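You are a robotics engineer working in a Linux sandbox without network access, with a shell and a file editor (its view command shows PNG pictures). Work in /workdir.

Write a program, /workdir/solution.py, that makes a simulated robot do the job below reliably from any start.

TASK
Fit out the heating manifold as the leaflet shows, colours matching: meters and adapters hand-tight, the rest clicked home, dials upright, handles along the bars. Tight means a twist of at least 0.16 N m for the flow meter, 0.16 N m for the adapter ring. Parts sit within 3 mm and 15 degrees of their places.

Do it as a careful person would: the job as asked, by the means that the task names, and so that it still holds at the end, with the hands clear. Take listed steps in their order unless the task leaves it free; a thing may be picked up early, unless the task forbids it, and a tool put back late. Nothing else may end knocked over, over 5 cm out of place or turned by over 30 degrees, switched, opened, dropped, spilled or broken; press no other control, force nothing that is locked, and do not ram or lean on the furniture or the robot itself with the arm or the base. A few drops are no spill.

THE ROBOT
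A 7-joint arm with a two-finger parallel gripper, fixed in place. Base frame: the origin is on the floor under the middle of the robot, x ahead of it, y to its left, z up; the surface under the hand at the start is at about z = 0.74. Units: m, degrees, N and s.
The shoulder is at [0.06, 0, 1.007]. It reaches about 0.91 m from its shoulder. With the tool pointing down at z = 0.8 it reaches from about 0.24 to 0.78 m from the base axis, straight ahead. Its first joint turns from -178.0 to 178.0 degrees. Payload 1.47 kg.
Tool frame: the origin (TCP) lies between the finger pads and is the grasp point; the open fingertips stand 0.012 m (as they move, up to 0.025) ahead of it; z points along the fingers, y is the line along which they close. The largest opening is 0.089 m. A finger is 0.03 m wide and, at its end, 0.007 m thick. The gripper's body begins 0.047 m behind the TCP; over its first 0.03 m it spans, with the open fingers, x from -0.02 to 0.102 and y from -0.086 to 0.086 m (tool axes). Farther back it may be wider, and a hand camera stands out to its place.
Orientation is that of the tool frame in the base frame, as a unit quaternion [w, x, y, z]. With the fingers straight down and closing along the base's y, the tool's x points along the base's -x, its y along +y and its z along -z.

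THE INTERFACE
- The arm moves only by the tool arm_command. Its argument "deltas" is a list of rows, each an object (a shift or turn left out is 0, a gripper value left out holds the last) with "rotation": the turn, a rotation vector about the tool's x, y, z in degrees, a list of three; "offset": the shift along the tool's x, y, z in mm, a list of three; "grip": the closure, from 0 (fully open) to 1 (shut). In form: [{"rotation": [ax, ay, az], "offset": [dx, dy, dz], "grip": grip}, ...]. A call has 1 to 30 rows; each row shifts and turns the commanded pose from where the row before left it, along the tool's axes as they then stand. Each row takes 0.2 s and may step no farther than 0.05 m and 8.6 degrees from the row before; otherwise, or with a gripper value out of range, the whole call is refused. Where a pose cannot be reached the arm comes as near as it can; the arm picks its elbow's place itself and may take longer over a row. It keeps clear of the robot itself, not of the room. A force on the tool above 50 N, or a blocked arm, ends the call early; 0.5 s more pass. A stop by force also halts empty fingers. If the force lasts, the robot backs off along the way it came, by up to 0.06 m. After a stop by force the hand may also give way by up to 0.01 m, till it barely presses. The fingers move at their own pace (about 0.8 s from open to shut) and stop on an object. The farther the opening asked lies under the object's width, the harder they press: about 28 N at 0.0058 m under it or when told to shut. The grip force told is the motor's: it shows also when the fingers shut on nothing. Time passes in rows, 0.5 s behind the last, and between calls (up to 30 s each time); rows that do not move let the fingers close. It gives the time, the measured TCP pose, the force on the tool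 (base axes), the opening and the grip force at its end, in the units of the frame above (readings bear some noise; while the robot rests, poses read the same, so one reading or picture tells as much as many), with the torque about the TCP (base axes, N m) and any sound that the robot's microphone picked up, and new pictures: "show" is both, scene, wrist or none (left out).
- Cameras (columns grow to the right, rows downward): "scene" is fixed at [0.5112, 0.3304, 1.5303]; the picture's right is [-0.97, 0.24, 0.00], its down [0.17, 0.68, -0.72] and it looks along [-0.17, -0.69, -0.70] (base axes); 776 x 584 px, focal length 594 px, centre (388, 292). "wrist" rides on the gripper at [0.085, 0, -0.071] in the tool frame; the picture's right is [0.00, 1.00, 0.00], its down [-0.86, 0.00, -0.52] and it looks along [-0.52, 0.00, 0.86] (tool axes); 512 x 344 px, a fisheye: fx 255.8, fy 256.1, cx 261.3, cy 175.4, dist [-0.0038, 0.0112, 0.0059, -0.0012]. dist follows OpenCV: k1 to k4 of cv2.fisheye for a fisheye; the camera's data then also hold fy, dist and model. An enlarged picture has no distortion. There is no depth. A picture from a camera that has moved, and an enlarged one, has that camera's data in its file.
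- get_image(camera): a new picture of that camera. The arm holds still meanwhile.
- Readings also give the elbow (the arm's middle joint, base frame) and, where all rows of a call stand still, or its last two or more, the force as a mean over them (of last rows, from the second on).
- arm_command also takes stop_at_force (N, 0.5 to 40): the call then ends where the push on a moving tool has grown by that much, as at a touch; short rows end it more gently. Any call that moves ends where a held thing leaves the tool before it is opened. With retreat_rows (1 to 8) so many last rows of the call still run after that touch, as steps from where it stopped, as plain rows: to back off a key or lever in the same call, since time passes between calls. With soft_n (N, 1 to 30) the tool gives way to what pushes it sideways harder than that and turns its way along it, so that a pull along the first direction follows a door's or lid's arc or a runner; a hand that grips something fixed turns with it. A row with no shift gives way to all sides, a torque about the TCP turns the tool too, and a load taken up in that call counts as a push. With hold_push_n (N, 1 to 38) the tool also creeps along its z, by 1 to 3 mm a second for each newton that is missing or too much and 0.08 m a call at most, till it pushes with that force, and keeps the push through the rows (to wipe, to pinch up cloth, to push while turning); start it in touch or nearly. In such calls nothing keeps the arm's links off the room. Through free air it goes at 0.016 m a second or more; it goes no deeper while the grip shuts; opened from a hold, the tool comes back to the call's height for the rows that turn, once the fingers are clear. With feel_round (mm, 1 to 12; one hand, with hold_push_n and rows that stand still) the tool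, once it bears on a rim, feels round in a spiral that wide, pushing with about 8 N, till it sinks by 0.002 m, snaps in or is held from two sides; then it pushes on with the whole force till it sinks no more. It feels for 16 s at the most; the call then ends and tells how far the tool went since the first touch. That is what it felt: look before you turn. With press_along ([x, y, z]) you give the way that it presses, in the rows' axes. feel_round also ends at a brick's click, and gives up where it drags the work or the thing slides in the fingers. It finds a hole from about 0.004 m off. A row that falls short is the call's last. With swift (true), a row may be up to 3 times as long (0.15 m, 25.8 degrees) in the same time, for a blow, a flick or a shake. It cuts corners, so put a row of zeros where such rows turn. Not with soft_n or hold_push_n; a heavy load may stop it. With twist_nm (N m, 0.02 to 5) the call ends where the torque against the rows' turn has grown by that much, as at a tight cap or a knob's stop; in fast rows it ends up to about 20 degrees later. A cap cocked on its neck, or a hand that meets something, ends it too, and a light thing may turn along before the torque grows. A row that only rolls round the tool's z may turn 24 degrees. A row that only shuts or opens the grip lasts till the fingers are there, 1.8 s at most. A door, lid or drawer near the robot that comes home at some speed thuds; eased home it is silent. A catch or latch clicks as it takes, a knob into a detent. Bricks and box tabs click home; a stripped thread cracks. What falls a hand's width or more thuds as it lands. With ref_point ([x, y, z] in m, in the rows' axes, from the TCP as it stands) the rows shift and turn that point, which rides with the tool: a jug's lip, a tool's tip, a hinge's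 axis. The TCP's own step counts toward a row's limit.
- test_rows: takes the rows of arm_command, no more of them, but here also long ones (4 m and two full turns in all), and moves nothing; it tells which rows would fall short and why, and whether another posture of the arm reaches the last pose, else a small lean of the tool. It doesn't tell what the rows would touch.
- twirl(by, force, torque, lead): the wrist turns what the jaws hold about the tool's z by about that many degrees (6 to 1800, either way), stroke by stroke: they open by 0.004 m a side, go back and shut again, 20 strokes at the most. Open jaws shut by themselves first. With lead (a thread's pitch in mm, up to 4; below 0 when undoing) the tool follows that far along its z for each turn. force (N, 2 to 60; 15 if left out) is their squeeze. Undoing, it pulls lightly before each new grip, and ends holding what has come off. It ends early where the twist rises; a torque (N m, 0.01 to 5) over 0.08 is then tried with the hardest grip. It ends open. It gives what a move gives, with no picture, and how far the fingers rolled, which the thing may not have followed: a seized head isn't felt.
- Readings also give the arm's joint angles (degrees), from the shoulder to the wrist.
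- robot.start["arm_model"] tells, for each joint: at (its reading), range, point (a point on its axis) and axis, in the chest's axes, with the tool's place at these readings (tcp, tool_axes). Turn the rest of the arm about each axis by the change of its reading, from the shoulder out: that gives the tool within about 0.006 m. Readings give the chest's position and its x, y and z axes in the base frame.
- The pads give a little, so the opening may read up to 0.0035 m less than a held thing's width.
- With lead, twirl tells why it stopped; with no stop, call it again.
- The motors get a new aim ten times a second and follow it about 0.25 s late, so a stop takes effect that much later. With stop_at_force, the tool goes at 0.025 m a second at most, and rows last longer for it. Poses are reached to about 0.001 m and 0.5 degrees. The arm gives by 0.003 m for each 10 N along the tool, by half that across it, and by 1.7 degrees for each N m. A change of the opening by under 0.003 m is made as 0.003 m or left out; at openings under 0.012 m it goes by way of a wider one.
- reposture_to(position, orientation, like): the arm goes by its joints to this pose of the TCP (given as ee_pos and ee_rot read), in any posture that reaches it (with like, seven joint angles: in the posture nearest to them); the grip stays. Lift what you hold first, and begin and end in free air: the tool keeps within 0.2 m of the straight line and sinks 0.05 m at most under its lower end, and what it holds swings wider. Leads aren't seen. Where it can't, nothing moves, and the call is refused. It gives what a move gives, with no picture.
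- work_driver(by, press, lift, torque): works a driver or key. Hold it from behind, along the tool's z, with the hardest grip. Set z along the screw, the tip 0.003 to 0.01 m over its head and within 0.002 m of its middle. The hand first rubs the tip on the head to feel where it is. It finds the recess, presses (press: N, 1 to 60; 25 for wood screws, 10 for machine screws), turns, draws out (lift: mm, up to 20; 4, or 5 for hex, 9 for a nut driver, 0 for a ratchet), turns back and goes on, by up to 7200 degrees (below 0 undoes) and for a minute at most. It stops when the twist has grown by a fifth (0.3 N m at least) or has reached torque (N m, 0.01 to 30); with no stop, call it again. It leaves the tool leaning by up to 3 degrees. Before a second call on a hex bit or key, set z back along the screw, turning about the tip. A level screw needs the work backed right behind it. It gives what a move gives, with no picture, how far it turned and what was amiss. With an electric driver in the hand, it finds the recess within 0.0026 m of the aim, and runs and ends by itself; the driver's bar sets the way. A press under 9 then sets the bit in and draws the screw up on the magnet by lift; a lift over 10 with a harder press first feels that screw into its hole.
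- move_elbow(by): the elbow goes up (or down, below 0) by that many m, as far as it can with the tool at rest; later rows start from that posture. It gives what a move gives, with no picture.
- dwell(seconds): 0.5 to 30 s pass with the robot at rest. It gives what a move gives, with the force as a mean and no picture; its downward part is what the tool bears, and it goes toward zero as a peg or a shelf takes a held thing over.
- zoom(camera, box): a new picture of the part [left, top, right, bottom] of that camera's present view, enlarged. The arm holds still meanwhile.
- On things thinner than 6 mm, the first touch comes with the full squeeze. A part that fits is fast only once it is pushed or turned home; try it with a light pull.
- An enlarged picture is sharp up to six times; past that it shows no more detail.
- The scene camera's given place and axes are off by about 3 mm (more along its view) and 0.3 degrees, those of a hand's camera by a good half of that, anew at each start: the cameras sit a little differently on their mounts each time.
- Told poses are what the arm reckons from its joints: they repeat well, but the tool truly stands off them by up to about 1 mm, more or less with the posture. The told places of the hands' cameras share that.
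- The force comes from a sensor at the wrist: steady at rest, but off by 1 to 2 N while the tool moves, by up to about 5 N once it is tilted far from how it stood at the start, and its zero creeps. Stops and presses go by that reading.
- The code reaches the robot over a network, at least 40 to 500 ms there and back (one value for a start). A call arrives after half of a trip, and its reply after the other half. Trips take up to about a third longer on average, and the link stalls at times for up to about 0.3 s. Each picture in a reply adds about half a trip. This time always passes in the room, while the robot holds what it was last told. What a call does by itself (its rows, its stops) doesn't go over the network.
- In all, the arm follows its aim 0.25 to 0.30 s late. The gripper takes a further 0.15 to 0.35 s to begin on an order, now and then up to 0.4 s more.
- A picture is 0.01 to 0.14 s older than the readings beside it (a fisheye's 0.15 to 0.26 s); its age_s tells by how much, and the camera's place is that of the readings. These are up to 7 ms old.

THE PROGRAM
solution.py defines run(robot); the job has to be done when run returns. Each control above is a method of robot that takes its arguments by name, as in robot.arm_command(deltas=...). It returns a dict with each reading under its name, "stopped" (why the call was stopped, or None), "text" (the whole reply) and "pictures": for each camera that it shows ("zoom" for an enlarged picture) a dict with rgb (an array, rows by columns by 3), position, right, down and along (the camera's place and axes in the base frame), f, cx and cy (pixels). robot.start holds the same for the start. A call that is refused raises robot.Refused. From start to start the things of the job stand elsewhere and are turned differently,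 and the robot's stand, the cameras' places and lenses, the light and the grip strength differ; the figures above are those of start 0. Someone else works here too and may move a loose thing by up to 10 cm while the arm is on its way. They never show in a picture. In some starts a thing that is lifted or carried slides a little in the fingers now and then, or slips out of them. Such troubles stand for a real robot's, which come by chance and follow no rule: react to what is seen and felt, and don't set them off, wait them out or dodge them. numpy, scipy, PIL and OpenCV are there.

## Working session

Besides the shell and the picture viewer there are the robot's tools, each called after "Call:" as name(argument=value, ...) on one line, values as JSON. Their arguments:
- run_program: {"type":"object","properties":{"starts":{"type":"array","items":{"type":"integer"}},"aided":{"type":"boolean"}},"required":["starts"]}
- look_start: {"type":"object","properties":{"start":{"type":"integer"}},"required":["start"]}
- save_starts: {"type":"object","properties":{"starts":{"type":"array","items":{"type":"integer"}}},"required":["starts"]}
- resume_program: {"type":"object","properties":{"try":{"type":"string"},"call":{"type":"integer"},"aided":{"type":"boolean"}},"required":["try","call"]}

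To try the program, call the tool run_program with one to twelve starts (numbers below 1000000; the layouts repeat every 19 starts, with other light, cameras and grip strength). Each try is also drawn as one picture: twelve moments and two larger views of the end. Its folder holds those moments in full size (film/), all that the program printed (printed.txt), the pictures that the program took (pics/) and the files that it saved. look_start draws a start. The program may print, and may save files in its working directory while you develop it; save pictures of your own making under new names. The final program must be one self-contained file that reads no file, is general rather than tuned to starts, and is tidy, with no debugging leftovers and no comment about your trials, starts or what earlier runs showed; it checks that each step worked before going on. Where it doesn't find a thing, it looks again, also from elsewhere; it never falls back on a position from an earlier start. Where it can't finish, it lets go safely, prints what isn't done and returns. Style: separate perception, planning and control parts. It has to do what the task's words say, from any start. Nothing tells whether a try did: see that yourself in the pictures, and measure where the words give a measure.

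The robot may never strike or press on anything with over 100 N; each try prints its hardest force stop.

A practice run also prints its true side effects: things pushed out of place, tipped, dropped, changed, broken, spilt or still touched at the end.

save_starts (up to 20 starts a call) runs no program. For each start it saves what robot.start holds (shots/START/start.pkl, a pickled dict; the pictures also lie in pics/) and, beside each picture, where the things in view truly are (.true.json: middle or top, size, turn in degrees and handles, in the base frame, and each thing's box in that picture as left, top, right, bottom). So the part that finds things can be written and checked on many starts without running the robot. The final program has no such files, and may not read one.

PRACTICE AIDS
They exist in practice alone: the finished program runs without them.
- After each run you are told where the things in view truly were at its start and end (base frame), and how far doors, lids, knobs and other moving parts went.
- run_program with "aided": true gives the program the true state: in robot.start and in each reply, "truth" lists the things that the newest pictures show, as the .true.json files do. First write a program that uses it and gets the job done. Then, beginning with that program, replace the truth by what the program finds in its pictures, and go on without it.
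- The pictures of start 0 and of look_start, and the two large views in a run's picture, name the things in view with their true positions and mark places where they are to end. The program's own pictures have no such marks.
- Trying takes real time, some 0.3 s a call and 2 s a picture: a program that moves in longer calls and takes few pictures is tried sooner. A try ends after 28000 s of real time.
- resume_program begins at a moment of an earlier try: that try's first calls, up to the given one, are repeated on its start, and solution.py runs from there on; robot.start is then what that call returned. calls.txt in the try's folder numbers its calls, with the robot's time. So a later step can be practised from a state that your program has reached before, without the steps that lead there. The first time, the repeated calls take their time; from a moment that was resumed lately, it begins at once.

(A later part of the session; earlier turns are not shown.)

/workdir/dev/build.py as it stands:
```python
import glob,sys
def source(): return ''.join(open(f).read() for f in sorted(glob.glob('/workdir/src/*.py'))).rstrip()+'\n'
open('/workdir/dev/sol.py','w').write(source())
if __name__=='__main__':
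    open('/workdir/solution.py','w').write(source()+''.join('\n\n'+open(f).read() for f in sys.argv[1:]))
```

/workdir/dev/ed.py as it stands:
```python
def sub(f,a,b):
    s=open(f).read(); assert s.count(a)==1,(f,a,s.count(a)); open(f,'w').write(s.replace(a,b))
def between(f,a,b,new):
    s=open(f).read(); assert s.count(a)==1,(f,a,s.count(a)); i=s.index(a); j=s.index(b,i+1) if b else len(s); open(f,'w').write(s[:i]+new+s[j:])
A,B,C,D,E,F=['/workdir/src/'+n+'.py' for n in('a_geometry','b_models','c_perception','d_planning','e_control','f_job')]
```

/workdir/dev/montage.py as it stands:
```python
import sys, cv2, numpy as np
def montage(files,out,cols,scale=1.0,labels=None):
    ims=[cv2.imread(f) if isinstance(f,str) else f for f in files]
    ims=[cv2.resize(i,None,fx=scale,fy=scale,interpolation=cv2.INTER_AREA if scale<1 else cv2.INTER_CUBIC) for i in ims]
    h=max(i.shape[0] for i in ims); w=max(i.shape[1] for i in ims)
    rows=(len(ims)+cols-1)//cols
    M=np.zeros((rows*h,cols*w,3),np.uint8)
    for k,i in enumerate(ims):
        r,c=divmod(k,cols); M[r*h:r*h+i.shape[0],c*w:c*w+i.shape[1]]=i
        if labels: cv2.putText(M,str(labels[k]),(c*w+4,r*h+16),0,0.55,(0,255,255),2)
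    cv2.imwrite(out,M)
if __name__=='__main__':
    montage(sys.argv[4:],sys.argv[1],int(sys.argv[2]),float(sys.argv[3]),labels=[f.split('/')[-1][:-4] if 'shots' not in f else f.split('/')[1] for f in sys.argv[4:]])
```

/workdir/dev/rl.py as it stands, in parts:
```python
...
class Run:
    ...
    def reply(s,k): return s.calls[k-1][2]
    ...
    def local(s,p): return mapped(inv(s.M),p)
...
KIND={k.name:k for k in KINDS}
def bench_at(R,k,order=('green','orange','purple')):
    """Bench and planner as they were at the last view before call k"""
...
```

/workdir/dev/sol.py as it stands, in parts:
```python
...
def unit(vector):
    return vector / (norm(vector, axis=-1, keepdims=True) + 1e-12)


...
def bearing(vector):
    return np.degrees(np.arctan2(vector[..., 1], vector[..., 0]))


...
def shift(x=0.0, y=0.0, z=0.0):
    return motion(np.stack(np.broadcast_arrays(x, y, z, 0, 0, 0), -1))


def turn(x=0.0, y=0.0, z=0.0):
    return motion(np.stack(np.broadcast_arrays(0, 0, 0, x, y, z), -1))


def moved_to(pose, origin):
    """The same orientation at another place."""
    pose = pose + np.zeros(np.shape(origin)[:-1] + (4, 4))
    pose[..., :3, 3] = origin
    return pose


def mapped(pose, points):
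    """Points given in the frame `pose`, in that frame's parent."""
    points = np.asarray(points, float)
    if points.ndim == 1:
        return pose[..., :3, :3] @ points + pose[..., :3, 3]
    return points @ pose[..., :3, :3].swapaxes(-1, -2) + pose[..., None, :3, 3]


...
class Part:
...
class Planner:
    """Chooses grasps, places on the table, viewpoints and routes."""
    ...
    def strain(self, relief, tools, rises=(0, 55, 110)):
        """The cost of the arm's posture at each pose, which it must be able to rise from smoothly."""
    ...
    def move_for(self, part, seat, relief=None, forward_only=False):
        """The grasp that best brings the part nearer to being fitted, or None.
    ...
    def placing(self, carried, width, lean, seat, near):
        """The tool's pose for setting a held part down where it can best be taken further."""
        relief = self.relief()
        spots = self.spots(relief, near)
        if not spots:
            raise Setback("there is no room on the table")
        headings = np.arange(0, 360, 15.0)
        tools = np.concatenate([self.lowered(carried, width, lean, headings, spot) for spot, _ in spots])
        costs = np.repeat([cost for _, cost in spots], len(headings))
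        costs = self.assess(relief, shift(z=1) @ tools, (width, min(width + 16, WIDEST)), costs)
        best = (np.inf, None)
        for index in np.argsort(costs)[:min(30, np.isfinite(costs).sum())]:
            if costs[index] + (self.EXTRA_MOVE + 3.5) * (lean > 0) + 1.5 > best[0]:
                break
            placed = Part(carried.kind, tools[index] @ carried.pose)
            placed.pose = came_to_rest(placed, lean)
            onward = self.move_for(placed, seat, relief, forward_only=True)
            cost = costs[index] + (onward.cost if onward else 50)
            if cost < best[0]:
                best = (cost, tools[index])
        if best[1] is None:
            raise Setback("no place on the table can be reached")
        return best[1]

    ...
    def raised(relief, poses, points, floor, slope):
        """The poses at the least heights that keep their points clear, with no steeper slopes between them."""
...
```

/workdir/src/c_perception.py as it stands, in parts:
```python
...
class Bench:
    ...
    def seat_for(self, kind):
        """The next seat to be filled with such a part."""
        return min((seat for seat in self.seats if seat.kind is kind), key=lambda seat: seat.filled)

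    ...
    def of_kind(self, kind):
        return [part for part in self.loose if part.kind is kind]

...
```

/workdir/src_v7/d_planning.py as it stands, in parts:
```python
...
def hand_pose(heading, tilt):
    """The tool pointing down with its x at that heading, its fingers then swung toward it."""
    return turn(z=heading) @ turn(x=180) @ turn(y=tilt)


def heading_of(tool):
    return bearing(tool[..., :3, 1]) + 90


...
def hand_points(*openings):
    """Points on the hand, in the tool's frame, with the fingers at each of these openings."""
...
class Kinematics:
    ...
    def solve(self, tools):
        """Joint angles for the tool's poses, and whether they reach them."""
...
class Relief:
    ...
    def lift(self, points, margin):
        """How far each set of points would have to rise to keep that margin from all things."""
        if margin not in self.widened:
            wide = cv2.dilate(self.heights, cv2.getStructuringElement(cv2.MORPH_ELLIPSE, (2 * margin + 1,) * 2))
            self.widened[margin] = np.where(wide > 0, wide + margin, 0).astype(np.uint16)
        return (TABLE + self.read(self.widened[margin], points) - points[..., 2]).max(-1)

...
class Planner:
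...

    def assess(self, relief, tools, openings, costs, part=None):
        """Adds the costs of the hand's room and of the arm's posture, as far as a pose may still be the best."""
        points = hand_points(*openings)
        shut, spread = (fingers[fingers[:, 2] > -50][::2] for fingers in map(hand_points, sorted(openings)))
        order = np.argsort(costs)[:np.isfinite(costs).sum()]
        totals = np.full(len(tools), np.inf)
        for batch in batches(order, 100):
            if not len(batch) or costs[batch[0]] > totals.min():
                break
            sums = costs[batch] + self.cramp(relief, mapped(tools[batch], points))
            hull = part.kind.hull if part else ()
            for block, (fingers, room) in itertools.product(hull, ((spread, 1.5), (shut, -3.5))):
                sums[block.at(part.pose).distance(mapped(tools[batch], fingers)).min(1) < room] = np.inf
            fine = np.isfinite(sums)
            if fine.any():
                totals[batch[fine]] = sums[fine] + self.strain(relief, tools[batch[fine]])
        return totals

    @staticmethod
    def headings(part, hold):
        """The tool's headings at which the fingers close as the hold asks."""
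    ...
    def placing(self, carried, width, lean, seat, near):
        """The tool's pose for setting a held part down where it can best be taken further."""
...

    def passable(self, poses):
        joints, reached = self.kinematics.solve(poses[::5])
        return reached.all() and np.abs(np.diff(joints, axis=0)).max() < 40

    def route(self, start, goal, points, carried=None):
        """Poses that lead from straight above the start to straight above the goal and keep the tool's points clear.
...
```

```bash
cd /workdir/dev; sed -n 272,310p ../src/d_planning.py; ./lg.sh 023_start69 815 838
```

```text
            best = totals.argmin()
            carried = Part(part.kind, inv(tools[best]) @ part.pose)
            options.append(Grasp(tools[best], carried, hold, opening, totals[best]))
            if totals[best] < costs.min() + cost + 1.5:
                break
        return min(options, key=lambda grasp: grasp.cost)

    def seat_costs(self, seat):
        """For the tool's headings at a seat, in steps of 5 degrees on the manifold: the cost of working there."""
        hold = seat.kind.holds[0]
        tools = seat.pose(self.bench.manifold, seat.home + hold.tcp_height) @ hand_pose(np.arange(0, 360, 5), 0)
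        relief = self.relief([seat, seat.on])
        points = hand_points(hold.width, hold.width + 8)
        points = np.where(points[:, 2:] > 15, points - 4 * UP, points)[np.hypot(points[:, 0], points[:, 1]) > 16]
        return self.cramp(relief, mapped(tools, points)) + self.strain(relief, tools)

    def seat_heading(self, seat, costs, carried):
        """For parts held so: the tool's best heading on the manifold for fitting them, and its cost."""
        if not seat.kind.facings:
            return np.full(len(carried), 5.0 * costs.argmin()), np.full(len(carried), costs.min())
        headings = np.array(seat.kind.facings) - bearing((hand_pose(0, 0) @ carried)[:, :3, 0])[:, None]
        options = costs[np.round(headings / 5).astype(int) % 72]
        return headings[np.arange(len(carried)), options.argmin(1)], options.min(1)

    def sweep(self, seat):
        """The headings on the manifold between which the tool can turn a part on its seat, the greater first."""
        costs = self.seat_costs(seat)
        outward = seat.pose(self.bench.manifold)[:3, 3] - self.kinematics.shoulder
        ahead = bearing(outward) - bearing(self.bench.manifold[:3, 0])
        headings = 5 * np.round(ahead / 5) + np.arange(-150, 151, 5)
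        stretches = itertools.groupby(headings, lambda heading: costs[int(heading / 5) % 72] < 4)
        runs = [list(run) for free, run in stretches if free]
        if not runs:
            raise Setback("there is no room to turn it")
        run = max(runs, key=len)
        return run[-1], run[0]

    def fitting_heading(self, seat, carried):
        """The tool's heading on the manifold at which to bring a part held so onto its seat."""
 #815 t1806 n=4 [-110.5 41.8 176.8] F [-0.6 0.5 -0.5] Mz 0.03 w46.5 j7 115 
SEAT blue thermometer on the return bar at -112 mm call 815 t 1806.4
 #816 t1811 n=15 g=89 [ -7.4 92.3 155.7] F [-0.9 0.7 -0.4] Mz 0.05 w88.7 j7 9 
 #817 t1813 n=3 [ -7.6 92.2 135.9] F [-0.8 0.5 -0.3] Mz 0.04 w88.7 j7 9 
 #818 zoom
 sight blue thermometer [-6.9 87. 16. ] lean 0 m0.68 moved 0.8 TRUE-est [ 1.1 -0.6 0. ] tilt 0 yaw 77.0(est 77)
 #819 t1818 n=2 g=54 [ -6.8 91.7 134.7] F [-0.7 0.8 -0.3] Mz 0.06 w53.5 j7 9 
 #820 t1819 n=2 [ -7.2 91.9 122.8] F [-0.6 0.3 -0.5] Mz 0.03 w53.5 j7 9 
 #821 t1824 stop_=5 n=21 [-6.7 91.1 42.3] F [-0.4 0.5 -0.4] Mz 0.04 w53.5 j7 9 
 #822 t1826 n=1 g=0 [-6.8 91.1 42.4] F [-0.4 0.5 -0.3] Mz 0.04 w37.2 j7 9 
 #823 zoom
 inhand first [-0.3 0.2 0.1 0. 0.1 -0. ] m0.88 lean 0 TRUE-est [ 0.7 -0.5 0.2] tilt 0 yaw 77.0(est 77) call 823
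 took Hold(height=26, width=38, closing='across', dip=7, cost=0.0, side=0.0, skew=0.0) tilt -16 lean 0 cost 3.3 open 54 call 823
 #824 t1830 n=9 [ -6.2 88.9 192. ] F [-0.6 0.3 -0.5] Mz 0.03 w37.2 j7 9 
 #825 t1831 n=22 [ -6.3 89. 192. ] F [-0.7 0.3 -0.4] Mz 0.03 w37.2 j7 9 
SETBACK the arm does not get there call 825
 #826 t1833 stop_=12 n=8 [ -5.9 87.1 202.8] F [-0.8 0.5 -0.5] Mz 0.04 w37.2 j7 8 
 #827 t1839 n=23 [-281.7 -130.9 122.3] F [-0.8 0.7 -0.9] Mz 0.07 w37.2 j7 24 
 #828 t1840 n=4 [-280.9 -131.3 72.8] F [-0.5 0.3 -0.5] Mz 0.05 w37.2 j7 24 
 #829 zoom
 inhand m1.00 lean 0 TRUE-est [ 1.1 -0.5 -0.5] tilt 0 yaw 92.0(est 92) call 829
 #830 t1842 n=2 [-281.4 -130.5 70.6] F [-0.9 0.4 -0.8] Mz 0.03 w37.2 j7 24 
 #831 t1845 stop_=5 n=7 [-281.3 -130.7 47.2] F [-0.8 0.7 -0.8] Mz 0.06 w37.2 j7 24 
 #832 t1847 stop_=2.5 n=29 [-281.4 -130.7 42.3] F [-1. 0.3 0. ] Mz 0.05 w37.2 j7 24 ROW 9: force
 #833 t1849 n=1 g=54 [-281.4 -130.7 42.3] F [-0.9 0.3 -0.3] Mz 0.05 w54.5 j7 24 
 #834 t1851 n=3 [-281.1 -131. 72.5] F [-0.9 0.3 -0.5] Mz 0.04 w54.5 j7 24 
 #835 t1853 n=5 [-281.4 -131.1 135.1] F [-0.8 0.4 -0.5] Mz 0.05 w54.5 j7 24 
 #836 t1856 n=11 g=89 [ 0.8 35.1 234.2] F [-0.9 0.5 -0.3] Mz 0.0 w88.7 j7 -1 
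 #837 t1857 n=2 [ -0.3 35.9 233.4] F [-0.6 0.5 -0.4] Mz 0.0 w88.7 j7 1 
 #838 zoom
SEAT blue thermometer on the return bar at -112 mm call 838 t 1857.0
```

```bash
cd /workdir/dev; export OMP_NUM_THREADS=1; python3 -c "import build"; sed -n 240,278p ../src/d_planning.py; cat > t_r69.py <<'EOF'
from rl import *
R=Run('023_start69'); k=823
b,P=bench_at(R,k)
e=[e for e in R.L['events'] if e[0]=='inhand' and e[1]==k][0]
tool=R.tool(k); carried=Part(KIND[e[2]],inv(tool)@e[4])
b.loose=[p for p in b.loose if p.kind is not carried.kind]
goal=R.tool(828)
pts=np.concatenate([hand_points(37),mapped(carried.pose,carried.kind.outline)])
way=P.route(tool,goal,pts,carried)
print('passable',P.passable(way), 'heading',heading_of(tool),'shoulder',P.kinematics.shoulder,'tool',tool[:3,3])
j,r=P.kinematics.solve(way[::5])
for p,a,c in zip(way[::5],j,r): print(R.local(p[:3,3]),a,c)
for t in (-16,-8,0,8,16,24,32):
    zs=np.arange(0,400,5); j,r=P.kinematics.solve(shift(z=zs)@moved_to(hand_pose(heading_of(tool),t),tool[:3,3]))
    print(t,R.local(tool[:3,3])[2]+zs[r].max())
print(R.reply(824)); print(R.reply(825))
EOF
python3 t_r69.py | cut -c1-900
```

```text
        costs = 2 * miss ** 2 + 30 * np.maximum(miss - 1, 0) + 3 * np.maximum(1.5 - room, 0) + (tilts / 50) ** 4
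        return tilts[costs.argmin(1)], costs.min(1)

    def pinches(self, part, hold, tilts, lean=None):
        """The tool's poses for taking a part by that hold off a bare table, and their costs.

        With `lean`, it has to be possible to set the part down so."""
        headings = self.headings(part, hold)
        slides = [0] if len(tilts) == 1 else [-11, -6, 0, 6, 11] if len(headings) > 2 else [-11, -8, -4, 0, 4, 8, 11]
        if not len(headings):
            return np.zeros((0, 4, 4)), np.zeros(0)
        dips = np.unique(np.minimum([3.5, 5.5, 7.5, 20], hold.dip))
        heading, tilt, slide, dip = grid(headings, tilts, slides, dips).T
        tools = moved_to(hand_pose(heading, tilt), mapped(part.pose, hold.point))
        tools = tools @ shift(x=slide, z=dip - finger_reach(hold.width))
        costs = hold.cost + 0.012 * slide ** 2 + 7 * (1 / dip - 1 / hold.dip) + (tilt / 50) ** 2
        fine = mapped(tools, hand_extremes(hold.width))[..., 2].min(-1) > TABLE + 1.5
        tools, costs = tools[fine], costs[fine]
        if lean is not None and abs(lean - lean_of(part.pose)) > 20:
            costs += self.stances(part.kind, inv(tools) @ part.pose, hold.width, lean)[1]
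        return tools[costs < 15], costs[costs < 15]

    def best_grasp(self, part, relief, hold, tools, costs):
        """The best of these pinches among the things round the part; its cost is infinite if none will do."""
        eyes = (shift(z=self.HOVER) @ tools @ LENS)[:, None, :3, 3]
        costs = costs + 3 * (relief.lift(part.middle + (eyes - part.middle) * np.linspace(0.1, 1, 40)[:, None], 3) > 0)
        if self.favoured is not None:
            costs -= 1.5 * alike(self.favoured, tools, 9)
        options = []
        for gap, cost in ((8, 0), (5, 0.8), (3, 2.5)):
            opening = min(hold.width + 2 * gap, WIDEST)
            totals = self.assess(relief, tools, (hold.width, opening), costs + cost, part)
            best = totals.argmin()
            carried = Part(part.kind, inv(tools[best]) @ part.pose)
            options.append(Grasp(tools[best], carried, hold, opening, totals[best]))
            if totals[best] < costs.min() + cost + 1.5:
                break
        return min(options, key=lambda grasp: grasp.cost)

passable False heading -0.19543211266092442 shoulder [  60.    -0.  1007.1] tool [684.7  78.  782.4]
[ -6.8  91.1 187.6] [  6.4  61.5   0.1  29.    1.6 107.    7. ] False
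[-22.9  86.2 187.6] [  7.9  58.    0.   33.5   1.7 104.2   7.5] True
[-38.7  80.8 203.3] [  9.3  58.9   0.   29.4   1.9 107.5   8.2] True
[-54.2  74.9 208.6] [ 10.8  56.6   0.   32.6   2.1 106.5   8.8] True
[-69.2  68.5 208.6] [ 12.2  53.8   0.   37.6   2.2 104.2   9.4] True
[-83.9  61.7 208.6] [ 13.6  51.7   0.   41.5   2.4 102.5   9.9] True
[-98.3  54.4 206.6] [ 15.   49.6   0.   45.3   2.5 100.7  10.5] True
[-112.2   46.7  192.2] [16.4 47.4  0.  51.6  2.7 96.7 11. ] True
[-125.7   38.5  185.9] [17.8 45.9  0.  55.2  2.9 94.5 11.6] True
[-138.7   30.   176.6] [19.1 44.6  0.1 58.9  3.  92.  12.1] True
[-151.4   21.1  176.6] [20.5 43.3  0.1 61.1  3.2 91.1 12.7] True
[-163.6   11.9  161.5] [21.9 42.4  0.1 65.1  3.4 88.  13.2] True
[-175.4    2.4  156.5] [23.2 41.3  0.1 67.7  3.6 86.4 13.8] True
[-186.7   -7.5  140.2] [24.5 40.8  0.1 71.3  3.8 83.3 14.3] True
[-197.6  -17.7  124.2] [25.9 40.4  0.1 74.5  4.1 80.4 14.8] True
[-208.   -28.1  122.6] [27.2 39.5  0.1 76.4  4.3 79.4 15.4] True
[-218.   -38.8  122.6] [28.5 38.4  0.1 78.2  4.5 78.6 16. ] True
[-227.5  -49.7  122.6] [29.8 37.3  0.1 80.   4.7 77.9 16.6] True
[-236.5  -60.8  122.6] [31.  36.2  0.1 81.8  5.  77.1 17.2] True
[-245.1  -72.2  122.6] [32.3 35.2  0.1 83.6  5.2 76.4 17.9] True
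[-253.2  -83.7  122.6] [33.6 34.1  0.1 85.3  5.5 75.6 18.5] True
[-260.8  -95.4  122.6] [34.8 33.   0.  87.1  5.8 74.9 19.1] True
[-268.  -107.2  122.6] [36.1 31.9  0.  88.8  6.  74.1 19.7] True
[-274.7 -119.2  122.6] [37.3 30.8  0.  90.6  6.3 73.4 20.3] True
[-280.9 -131.3  122.6] [38.5 29.7  0.  92.3  6.6 72.7 20.9] True
-16 182.39517730359546
-8 282.39517730359546
0 352.39517730359546
8 417.39517730359546
16 437.39517730359546
24 437.39517730359546
32 437.39517730359546
{'stopped': None, 'time': 1830.2, 'ee_pos': [0.6826, 0.0774, 0.932], 'ee_rot': [0.002, 0.991, -0.001, -0.137], 'wrist_force': [-0.6, 0.3, -0.5], 'moment': [-0.07, -0.08, 0.03], 'width': 0.0372, 'finger_force': 27.6, 'joint angles': [4.2, 59.8, 7.9, 29.8, -4.8, 106.3, 8.6], 'elbow': [0.3381, 0.0281, 1.109], "joints allow a turn about the tool's z of": [0.0, 0.0], 'chest position': [-0.0, -0.0, 1.0071], 'chest axes': [[1.0, 0.0, 0.0], [0.0, 1.0, 0.0], [0.0, 0.0, 1.0]], 'truth': [{'name': 'flow meter', 'centre': [0.638, 0.07, 0.858], 'size': [0.026, 0.026, 0.065], 'yaw': -7.0, 'tilt': 0, 'foot_top_z': [0.825, 0.89]}, {'name': 'locking collar', 'centre': [0.638, 0.07, 0.844], 'size': [0.032, 0.032, 0.016], 'yaw': -94.0, 'tilt': 0, 'foot_top_z': [0.836, 0.852]}, {'name': 'adapter ring', 'centre': [0.548, 0.132, 0.802], 'size': [0.041, 0.041, 0.019], 'yaw': 72.0, 'tilt': 0, 'foot_top_z': [0.79
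{'stopped': None, 'time': 1831.2, 'ee_pos': [0.6827, 0.0775, 0.932], 'ee_rot': [0.002, 0.991, -0.001, -0.137], 'wrist_force': [-0.7, 0.3, -0.4], 'moment': [-0.07, -0.09, 0.03], 'width': 0.0372, 'finger_force': 27.3, 'joint angles': [4.2, 59.8, 7.9, 29.8, -4.8, 106.3, 8.6], 'elbow': [0.3381, 0.0281, 1.109], 'out of reach, approached as far as the arm can': 'row 1 (row 1: the arm is stretched; short by 0.019 m and 2.0 degrees)', "joints allow a turn about the tool's z of": [170.0, -190.0], 'chest position': [-0.0, -0.0, 1.0071], 'chest axes': [[1.0, 0.0, 0.0], [0.0, 1.0, 0.0], [0.0, 0.0, 1.0]], 'truth': [{'name': 'flow meter', 'centre': [0.638, 0.07, 0.858], 'size': [0.026, 0.026, 0.065], 'yaw': -7.0, 'tilt': 0, 'foot_top_z': [0.825, 0.89]}, {'name': 'locking collar', 'centre': [0.638, 0.07, 0.844], 'size': [0.032, 0.032, 0.016], 'yaw': -94.0, 'tilt': 0, 'foot_top_z': [0.836, 0.852]}, {'na
```

```bash
cd /workdir/dev; export OMP_NUM_THREADS=1; sed -n 1,110p ../src/a_geometry.py
```

```text
"""Fits out a heating manifold as its leaflet shows.

The file runs from geometry and the models of the things, through perception,
planning and control, to the job itself. Lengths are in millimetres, angles in
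degrees, and a pose is a 4 x 4 matrix in the robot's base frame.
"""
import contextlib
import itertools
from dataclasses import dataclass, replace
from functools import cached_property, lru_cache, partial

import cv2
import numpy as np
from numpy.linalg import inv, norm
from scipy.optimize import least_squares
from scipy.spatial import ConvexHull
from scipy.spatial.transform import Rotation


class Setback(Exception):
    """A step did not work; it may be tried again."""


class Missing(Setback):
    """A part is nowhere to be seen."""


# =============================================================================
# Geometry
# =============================================================================

UP = np.array([0.0, 0.0, 1.0])


def unit(vector):
    return vector / (norm(vector, axis=-1, keepdims=True) + 1e-12)


def ramp(value, low, high):
    """Goes from 0 at `low` to 1 at `high`."""
    return np.clip((value - low) / (high - low), 0, 1)


def wrap(angle):
    return (angle + 180) % 360 - 180


def bearing(vector):
    return np.degrees(np.arctan2(vector[..., 1], vector[..., 0]))


def motion(steps):
    """Poses from rows of a shift (x, y, z) and a rotation vector."""
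    steps = np.asarray(steps, float)
    poses = np.zeros(steps.shape[:-1] + (4, 4))
    turns = Rotation.from_rotvec(steps.reshape(-1, 6)[:, 3:], degrees=True)
    poses[..., :3, :3] = turns.as_matrix().reshape(steps.shape[:-1] + (3, 3))
    poses[..., :3, 3] = steps[..., :3]
    poses[..., 3, 3] = 1
    return poses


def steps_of(poses):
    """The inverse of `motion`."""
    turns = Rotation.from_matrix(poses[..., :3, :3].reshape(-1, 3, 3)).as_rotvec(degrees=True)
    return np.concatenate([poses[..., :3, 3], turns.reshape(poses.shape[:-2] + (3,))], -1)


def shift(x=0.0, y=0.0, z=0.0):
    return motion(np.stack(np.broadcast_arrays(x, y, z, 0, 0, 0), -1))


def turn(x=0.0, y=0.0, z=0.0):
    return motion(np.stack(np.broadcast_arrays(0, 0, 0, x, y, z), -1))


def moved_to(pose, origin):
    """The same orientation at another place."""
    pose = pose + np.zeros(np.shape(origin)[:-1] + (4, 4))
    pose[..., :3, 3] = origin
    return pose


def mapped(pose, points):
    """Points given in the frame `pose`, in that frame's parent."""
    points = np.asarray(points, float)
    if points.ndim == 1:
        return pose[..., :3, :3] @ points + pose[..., :3, 3]
    return points @ pose[..., :3, :3].swapaxes(-1, -2) + pose[..., None, :3, 3]


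def nudged(pose, steps, pivot):
    """The pose after small motions that are given in the frame `pivot`."""
    return pivot @ motion(steps) @ (inv(pivot) @ pose)


def lean_of(pose):
    """The angle between a pose's z axis and the vertical."""
    return np.degrees(np.arccos(np.clip(pose[..., 2, 2], -1, 1)))


def grid(*axes):
    return np.stack(np.meshgrid(*axes, indexing="ij"), -1).reshape(-1, len(axes))


def batches(rows, size):
    return np.array_split(rows, len(rows) // size + 1)


def extremes(points):
```

```bash
cd /workdir/dev; export OMP_NUM_THREADS=1; python3 - <<'EOF'
from ed import *
sub(D,"""        relief = self.relief()
        floor, slopes = (self.CARRY, (1, 4)) if carried else (self.HOVER, (0.3, 1, 4))
        for slope in slopes:
            ways = (self.raised(relief, way, points, floor, slope) for way in [arc] + bows)
""","""        outward = turn(z=bearing(start[:3, 3] - self.kinematics.shoulder))
        leans = outward @ turn(y=-20 * np.sin(np.pi * np.sqrt(shares[:, 0]))) @ inv(outward)
        reaching = moved_to(leans @ arc, arc[:, :3, 3])
        relief = self.relief()
        floor, slopes = (self.CARRY, (1, 4)) if carried else (self.HOVER, (0.3, 1, 4))
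        for shapes, slope in itertools.product(([arc] + bows, [reaching]), slopes):
            ways = (self.raised(relief, way, points, floor, slope) for way in shapes)
""")
sub(D,"""        A part is carried low, and the way on which its fall would do the least harm.\"\"\"""",
"""        A part is carried low, and the way on which its fall would do the least harm. Where the arm is too short to
        rise enough, the fingers are swung outward on the way.\"\"\"""")
EOF
python3 -c "import build"; sed -i '$d' t_r69.py; python3 t_r69.py | cut -c1-200
```

```text
passable False heading -0.19543211266092442 shoulder [  60.    -0.  1007.1] tool [684.7  78.  782.4]
[ -6.8  91.1 187.6] [  6.4  61.5   0.1  29.    1.6 107.    7. ] False
[-22.9  86.2 187.6] [  7.9  58.    0.   33.5   1.7 104.2   7.5] True
[-38.7  80.8 203.3] [  9.3  58.9   0.   29.4   1.9 107.5   8.2] True
[-54.2  74.9 208.6] [ 10.8  56.6   0.   32.6   2.1 106.5   8.8] True
[-69.2  68.5 208.6] [ 12.2  53.8   0.   37.6   2.2 104.2   9.4] True
[-83.9  61.7 208.6] [ 13.6  51.7   0.   41.5   2.4 102.5   9.9] True
[-98.3  54.4 206.6] [ 15.   49.6   0.   45.3   2.5 100.7  10.5] True
[-112.2   46.7  192.2] [16.4 47.4  0.  51.6  2.7 96.7 11. ] True
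[-125.7   38.5  185.9] [17.8 45.9  0.  55.2  2.9 94.5 11.6] True
[-138.7   30.   176.6] [19.1 44.6  0.1 58.9  3.  92.  12.1] True
[-151.4   21.1  176.6] [20.5 43.3  0.1 61.1  3.2 91.1 12.7] True
[-163.6   11.9  161.5] [21.9 42.4  0.1 65.1  3.4 88.  13.2] True
[-175.4    2.4  156.5] [23.2 41.3  0.1 67.7  3.6 86.4 13.8] True
[-186.7   -7.5  140.2] [24.5 40.8  0.1 71.3  3.8 83.3 14.3] True
[-197.6  -17.7  124.2] [25.9 40.4  0.1 74.5  4.1 80.4 14.8] True
[-208.   -28.1  122.6] [27.2 39.5  0.1 76.4  4.3 79.4 15.4] True
[-218.   -38.8  122.6] [28.5 38.4  0.1 78.2  4.5 78.6 16. ] True
[-227.5  -49.7  122.6] [29.8 37.3  0.1 80.   4.7 77.9 16.6] True
[-236.5  -60.8  122.6] [31.  36.2  0.1 81.8  5.  77.1 17.2] True
[-245.1  -72.2  122.6] [32.3 35.2  0.1 83.6  5.2 76.4 17.9] True
[-253.2  -83.7  122.6] [33.6 34.1  0.1 85.3  5.5 75.6 18.5] True
[-260.8  -95.4  122.6] [34.8 33.   0.  87.1  5.8 74.9 19.1] True
[-268.  -107.2  122.6] [36.1 31.9  0.  88.8  6.  74.1 19.7] True
[-274.7 -119.2  122.6] [37.3 30.8  0.  90.6  6.3 73.4 20.3] True
[-280.9 -131.3  122.6] [38.5 29.7  0.  92.3  6.6 72.7 20.9] True
-16 182.39517730359546
-8 282.39517730359546
0 352.39517730359546
8 417.39517730359546
16 437.39517730359546
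24 437.39517730359546
32 437.39517730359546
```

```bash
cd /workdir/dev; export OMP_NUM_THREADS=1; cat > t_r69b.py <<'EOF'
from rl import *
R=Run('023_start69'); k=819
b,P=bench_at(R,k)
part=b.of_kind(KIND['blue thermometer'])[0]; seat=b.seat_for(part.kind)
for rises in ((0,55,110),(0,60,120,170),(0,60,120,190)):
    Planner.strain.__defaults__=(rises,)
    g=P.move_for(part,seat)
    print(rises,g.hold,g.cost,g.lean,'heading',heading_of(g.tool),'tilt',np.degrees(np.arcsin(g.tool[2,0])),R.local(g.tool[:3,3]))
EOF
python3 t_r69b.py
```

```text
(0, 55, 110) Hold(height=26, width=38, closing='across', dip=7, cost=0.0, side=0.0, skew=0.0) 5.099956277154546 0 heading 0.0 tilt -16.0 [-6.9 92.1 43.9]
(0, 60, 120, 170) Hold(height=26, width=38, closing='across', dip=7, cost=0.0, side=0.0, skew=0.0) 6.249443615967505 0 heading 19.999999999999986 tilt -11.999999999999998 [-11.8 100.4  40.4]
(0, 60, 120, 190) Hold(height=22.5, width=38, closing='across', dip=7, cost=2, side=0.0, skew=0.0) 9.826422263839465 0 heading -20.0 tilt -11.999999999999998 [ -1.9 100.7  38.4]
```

```bash
cd /workdir/dev; export OMP_NUM_THREADS=1; cp ../src_v7/d_planning.py ../src/d_planning.py; python3 - <<'EOF'
from ed import *
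sub(D,"""            if fine.any():
                totals[batch[fine]] = sums[fine] + self.strain(relief, tools[batch[fine]])
        return totals
""","""            if fine.any():
                totals[batch[fine]] = sums[fine] + self.strain(relief, tools[batch[fine]])
                if part:
                    totals[batch[fine]] += 4 * self.penned(relief, tools[batch[fine]], part)
        return totals
""")
sub(D,"""    def assess(self, relief""","""    def penned(self, relief, tools, part):
        \"\"\"At which of these grasps the arm is too short to lift the part over the things in front of it.\"\"\"
        inward = np.arange(0, 121, 10)[:, None, None] * unit((self.kinematics.shoulder - part.middle) * [1, 1, 0])
        rise = relief.lift(mapped(part.pose, part.kind.extremes) + inward, 15).max()
        return rise > 110 and ~self.kinematics.solve(shift(z=rise + 5) @ tools)[1]

    def assess(self, relief""")
EOF
python3 -c "import build"; cat > t_r69b.py <<'EOF'
from rl import *
R=Run('023_start69'); k=819
b,P=bench_at(R,k)
part=b.of_kind(KIND['blue thermometer'])[0]; seat=b.seat_for(part.kind)
g=P.move_for(part,seat)
print(g.hold,g.cost,g.lean,'heading',heading_of(g.tool),'tilt',np.degrees(np.arcsin(g.tool[2,0])),R.local(g.tool[:3,3]))
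b.loose.remove(part); P.joints=P.kinematics.solve(g.tool[None])[0][0]
carried=g.carried
goal=shift(z=31)@P.placing(carried,38,0,seat,g.tool[:3,3])
pts=np.concatenate([hand_points(37),mapped(carried.pose,carried.kind.outline)])
way=P.route(g.tool,goal,pts,carried)
print('passable',P.passable(way))
j,r=P.kinematics.solve(way[::5])
for p,a,c in list(zip(way[::5],j,r))[:8]: print(R.local(p[:3,3]),a,c)
EOF
python3 t_r69b.py
```

```text
Hold(height=26, width=38, closing='across', dip=7, cost=0.0, side=0.0, skew=0.0) 6.249443322265427 0 heading 19.999999999999986 tilt -11.999999999999998 [-11.8 100.4  40.4]
passable True
[-11.8 100.4 202.1] [  8.5  55.3  -0.1  36.2  -2.4 100.2 -11.8] True
[-12.6  77.7 206.4] [  8.9  44.4  -0.   54.6  -2.5  92.8 -12.1] True
[-14.4  56.2 206.4] [  9.4  37.6  -0.   65.8  -2.6  88.3 -12.4] True
[-17.   35.8 206.4] [ 10.   32.4  -0.   74.2  -2.7  85.1 -12.7] True
[-20.7  16.5 200.3] [ 10.7  28.2  -0.   81.7  -2.8  81.8 -12.9] True
[-25.2  -1.6 192.8] [ 11.5  24.7  -0.   88.1  -2.9  78.8 -13. ] True
[-30.7 -18.5 180.1] [ 12.4  22.1  -0.   94.1  -2.9  75.4 -12.9] True
[-37.1 -34.3 165.4] [ 13.5  20.1  -0.   99.5  -3.   72.  -12.7] True
```

```bash
cd /workdir; export OMP_NUM_THREADS=1; python3 dev/build.py; python3 dev/smoke.py 2>&1 | tail -5; awk 'length>120' solution.py | wc -l; md5sum solution.py; ls runs/025_start104/film | head -20
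```

```text
flow meter on the flow bar at -62 mm: the flow meter does not lie between the fingers as expected; trying again
flow meter on the flow bar at -62 mm: the flow meter is not where it was; trying again
smoke ok
0
bc42e64ac59c370119bef2a544c70d63  solution.py
00_0s.png
01_41s.png
02_136s.png
03_213s.png
04_331s.png
05_516s.png
06_706s.png
07_924s.png
08_1145s.png
09_1413s.png
10_1744s.png
11_2042s.png
```

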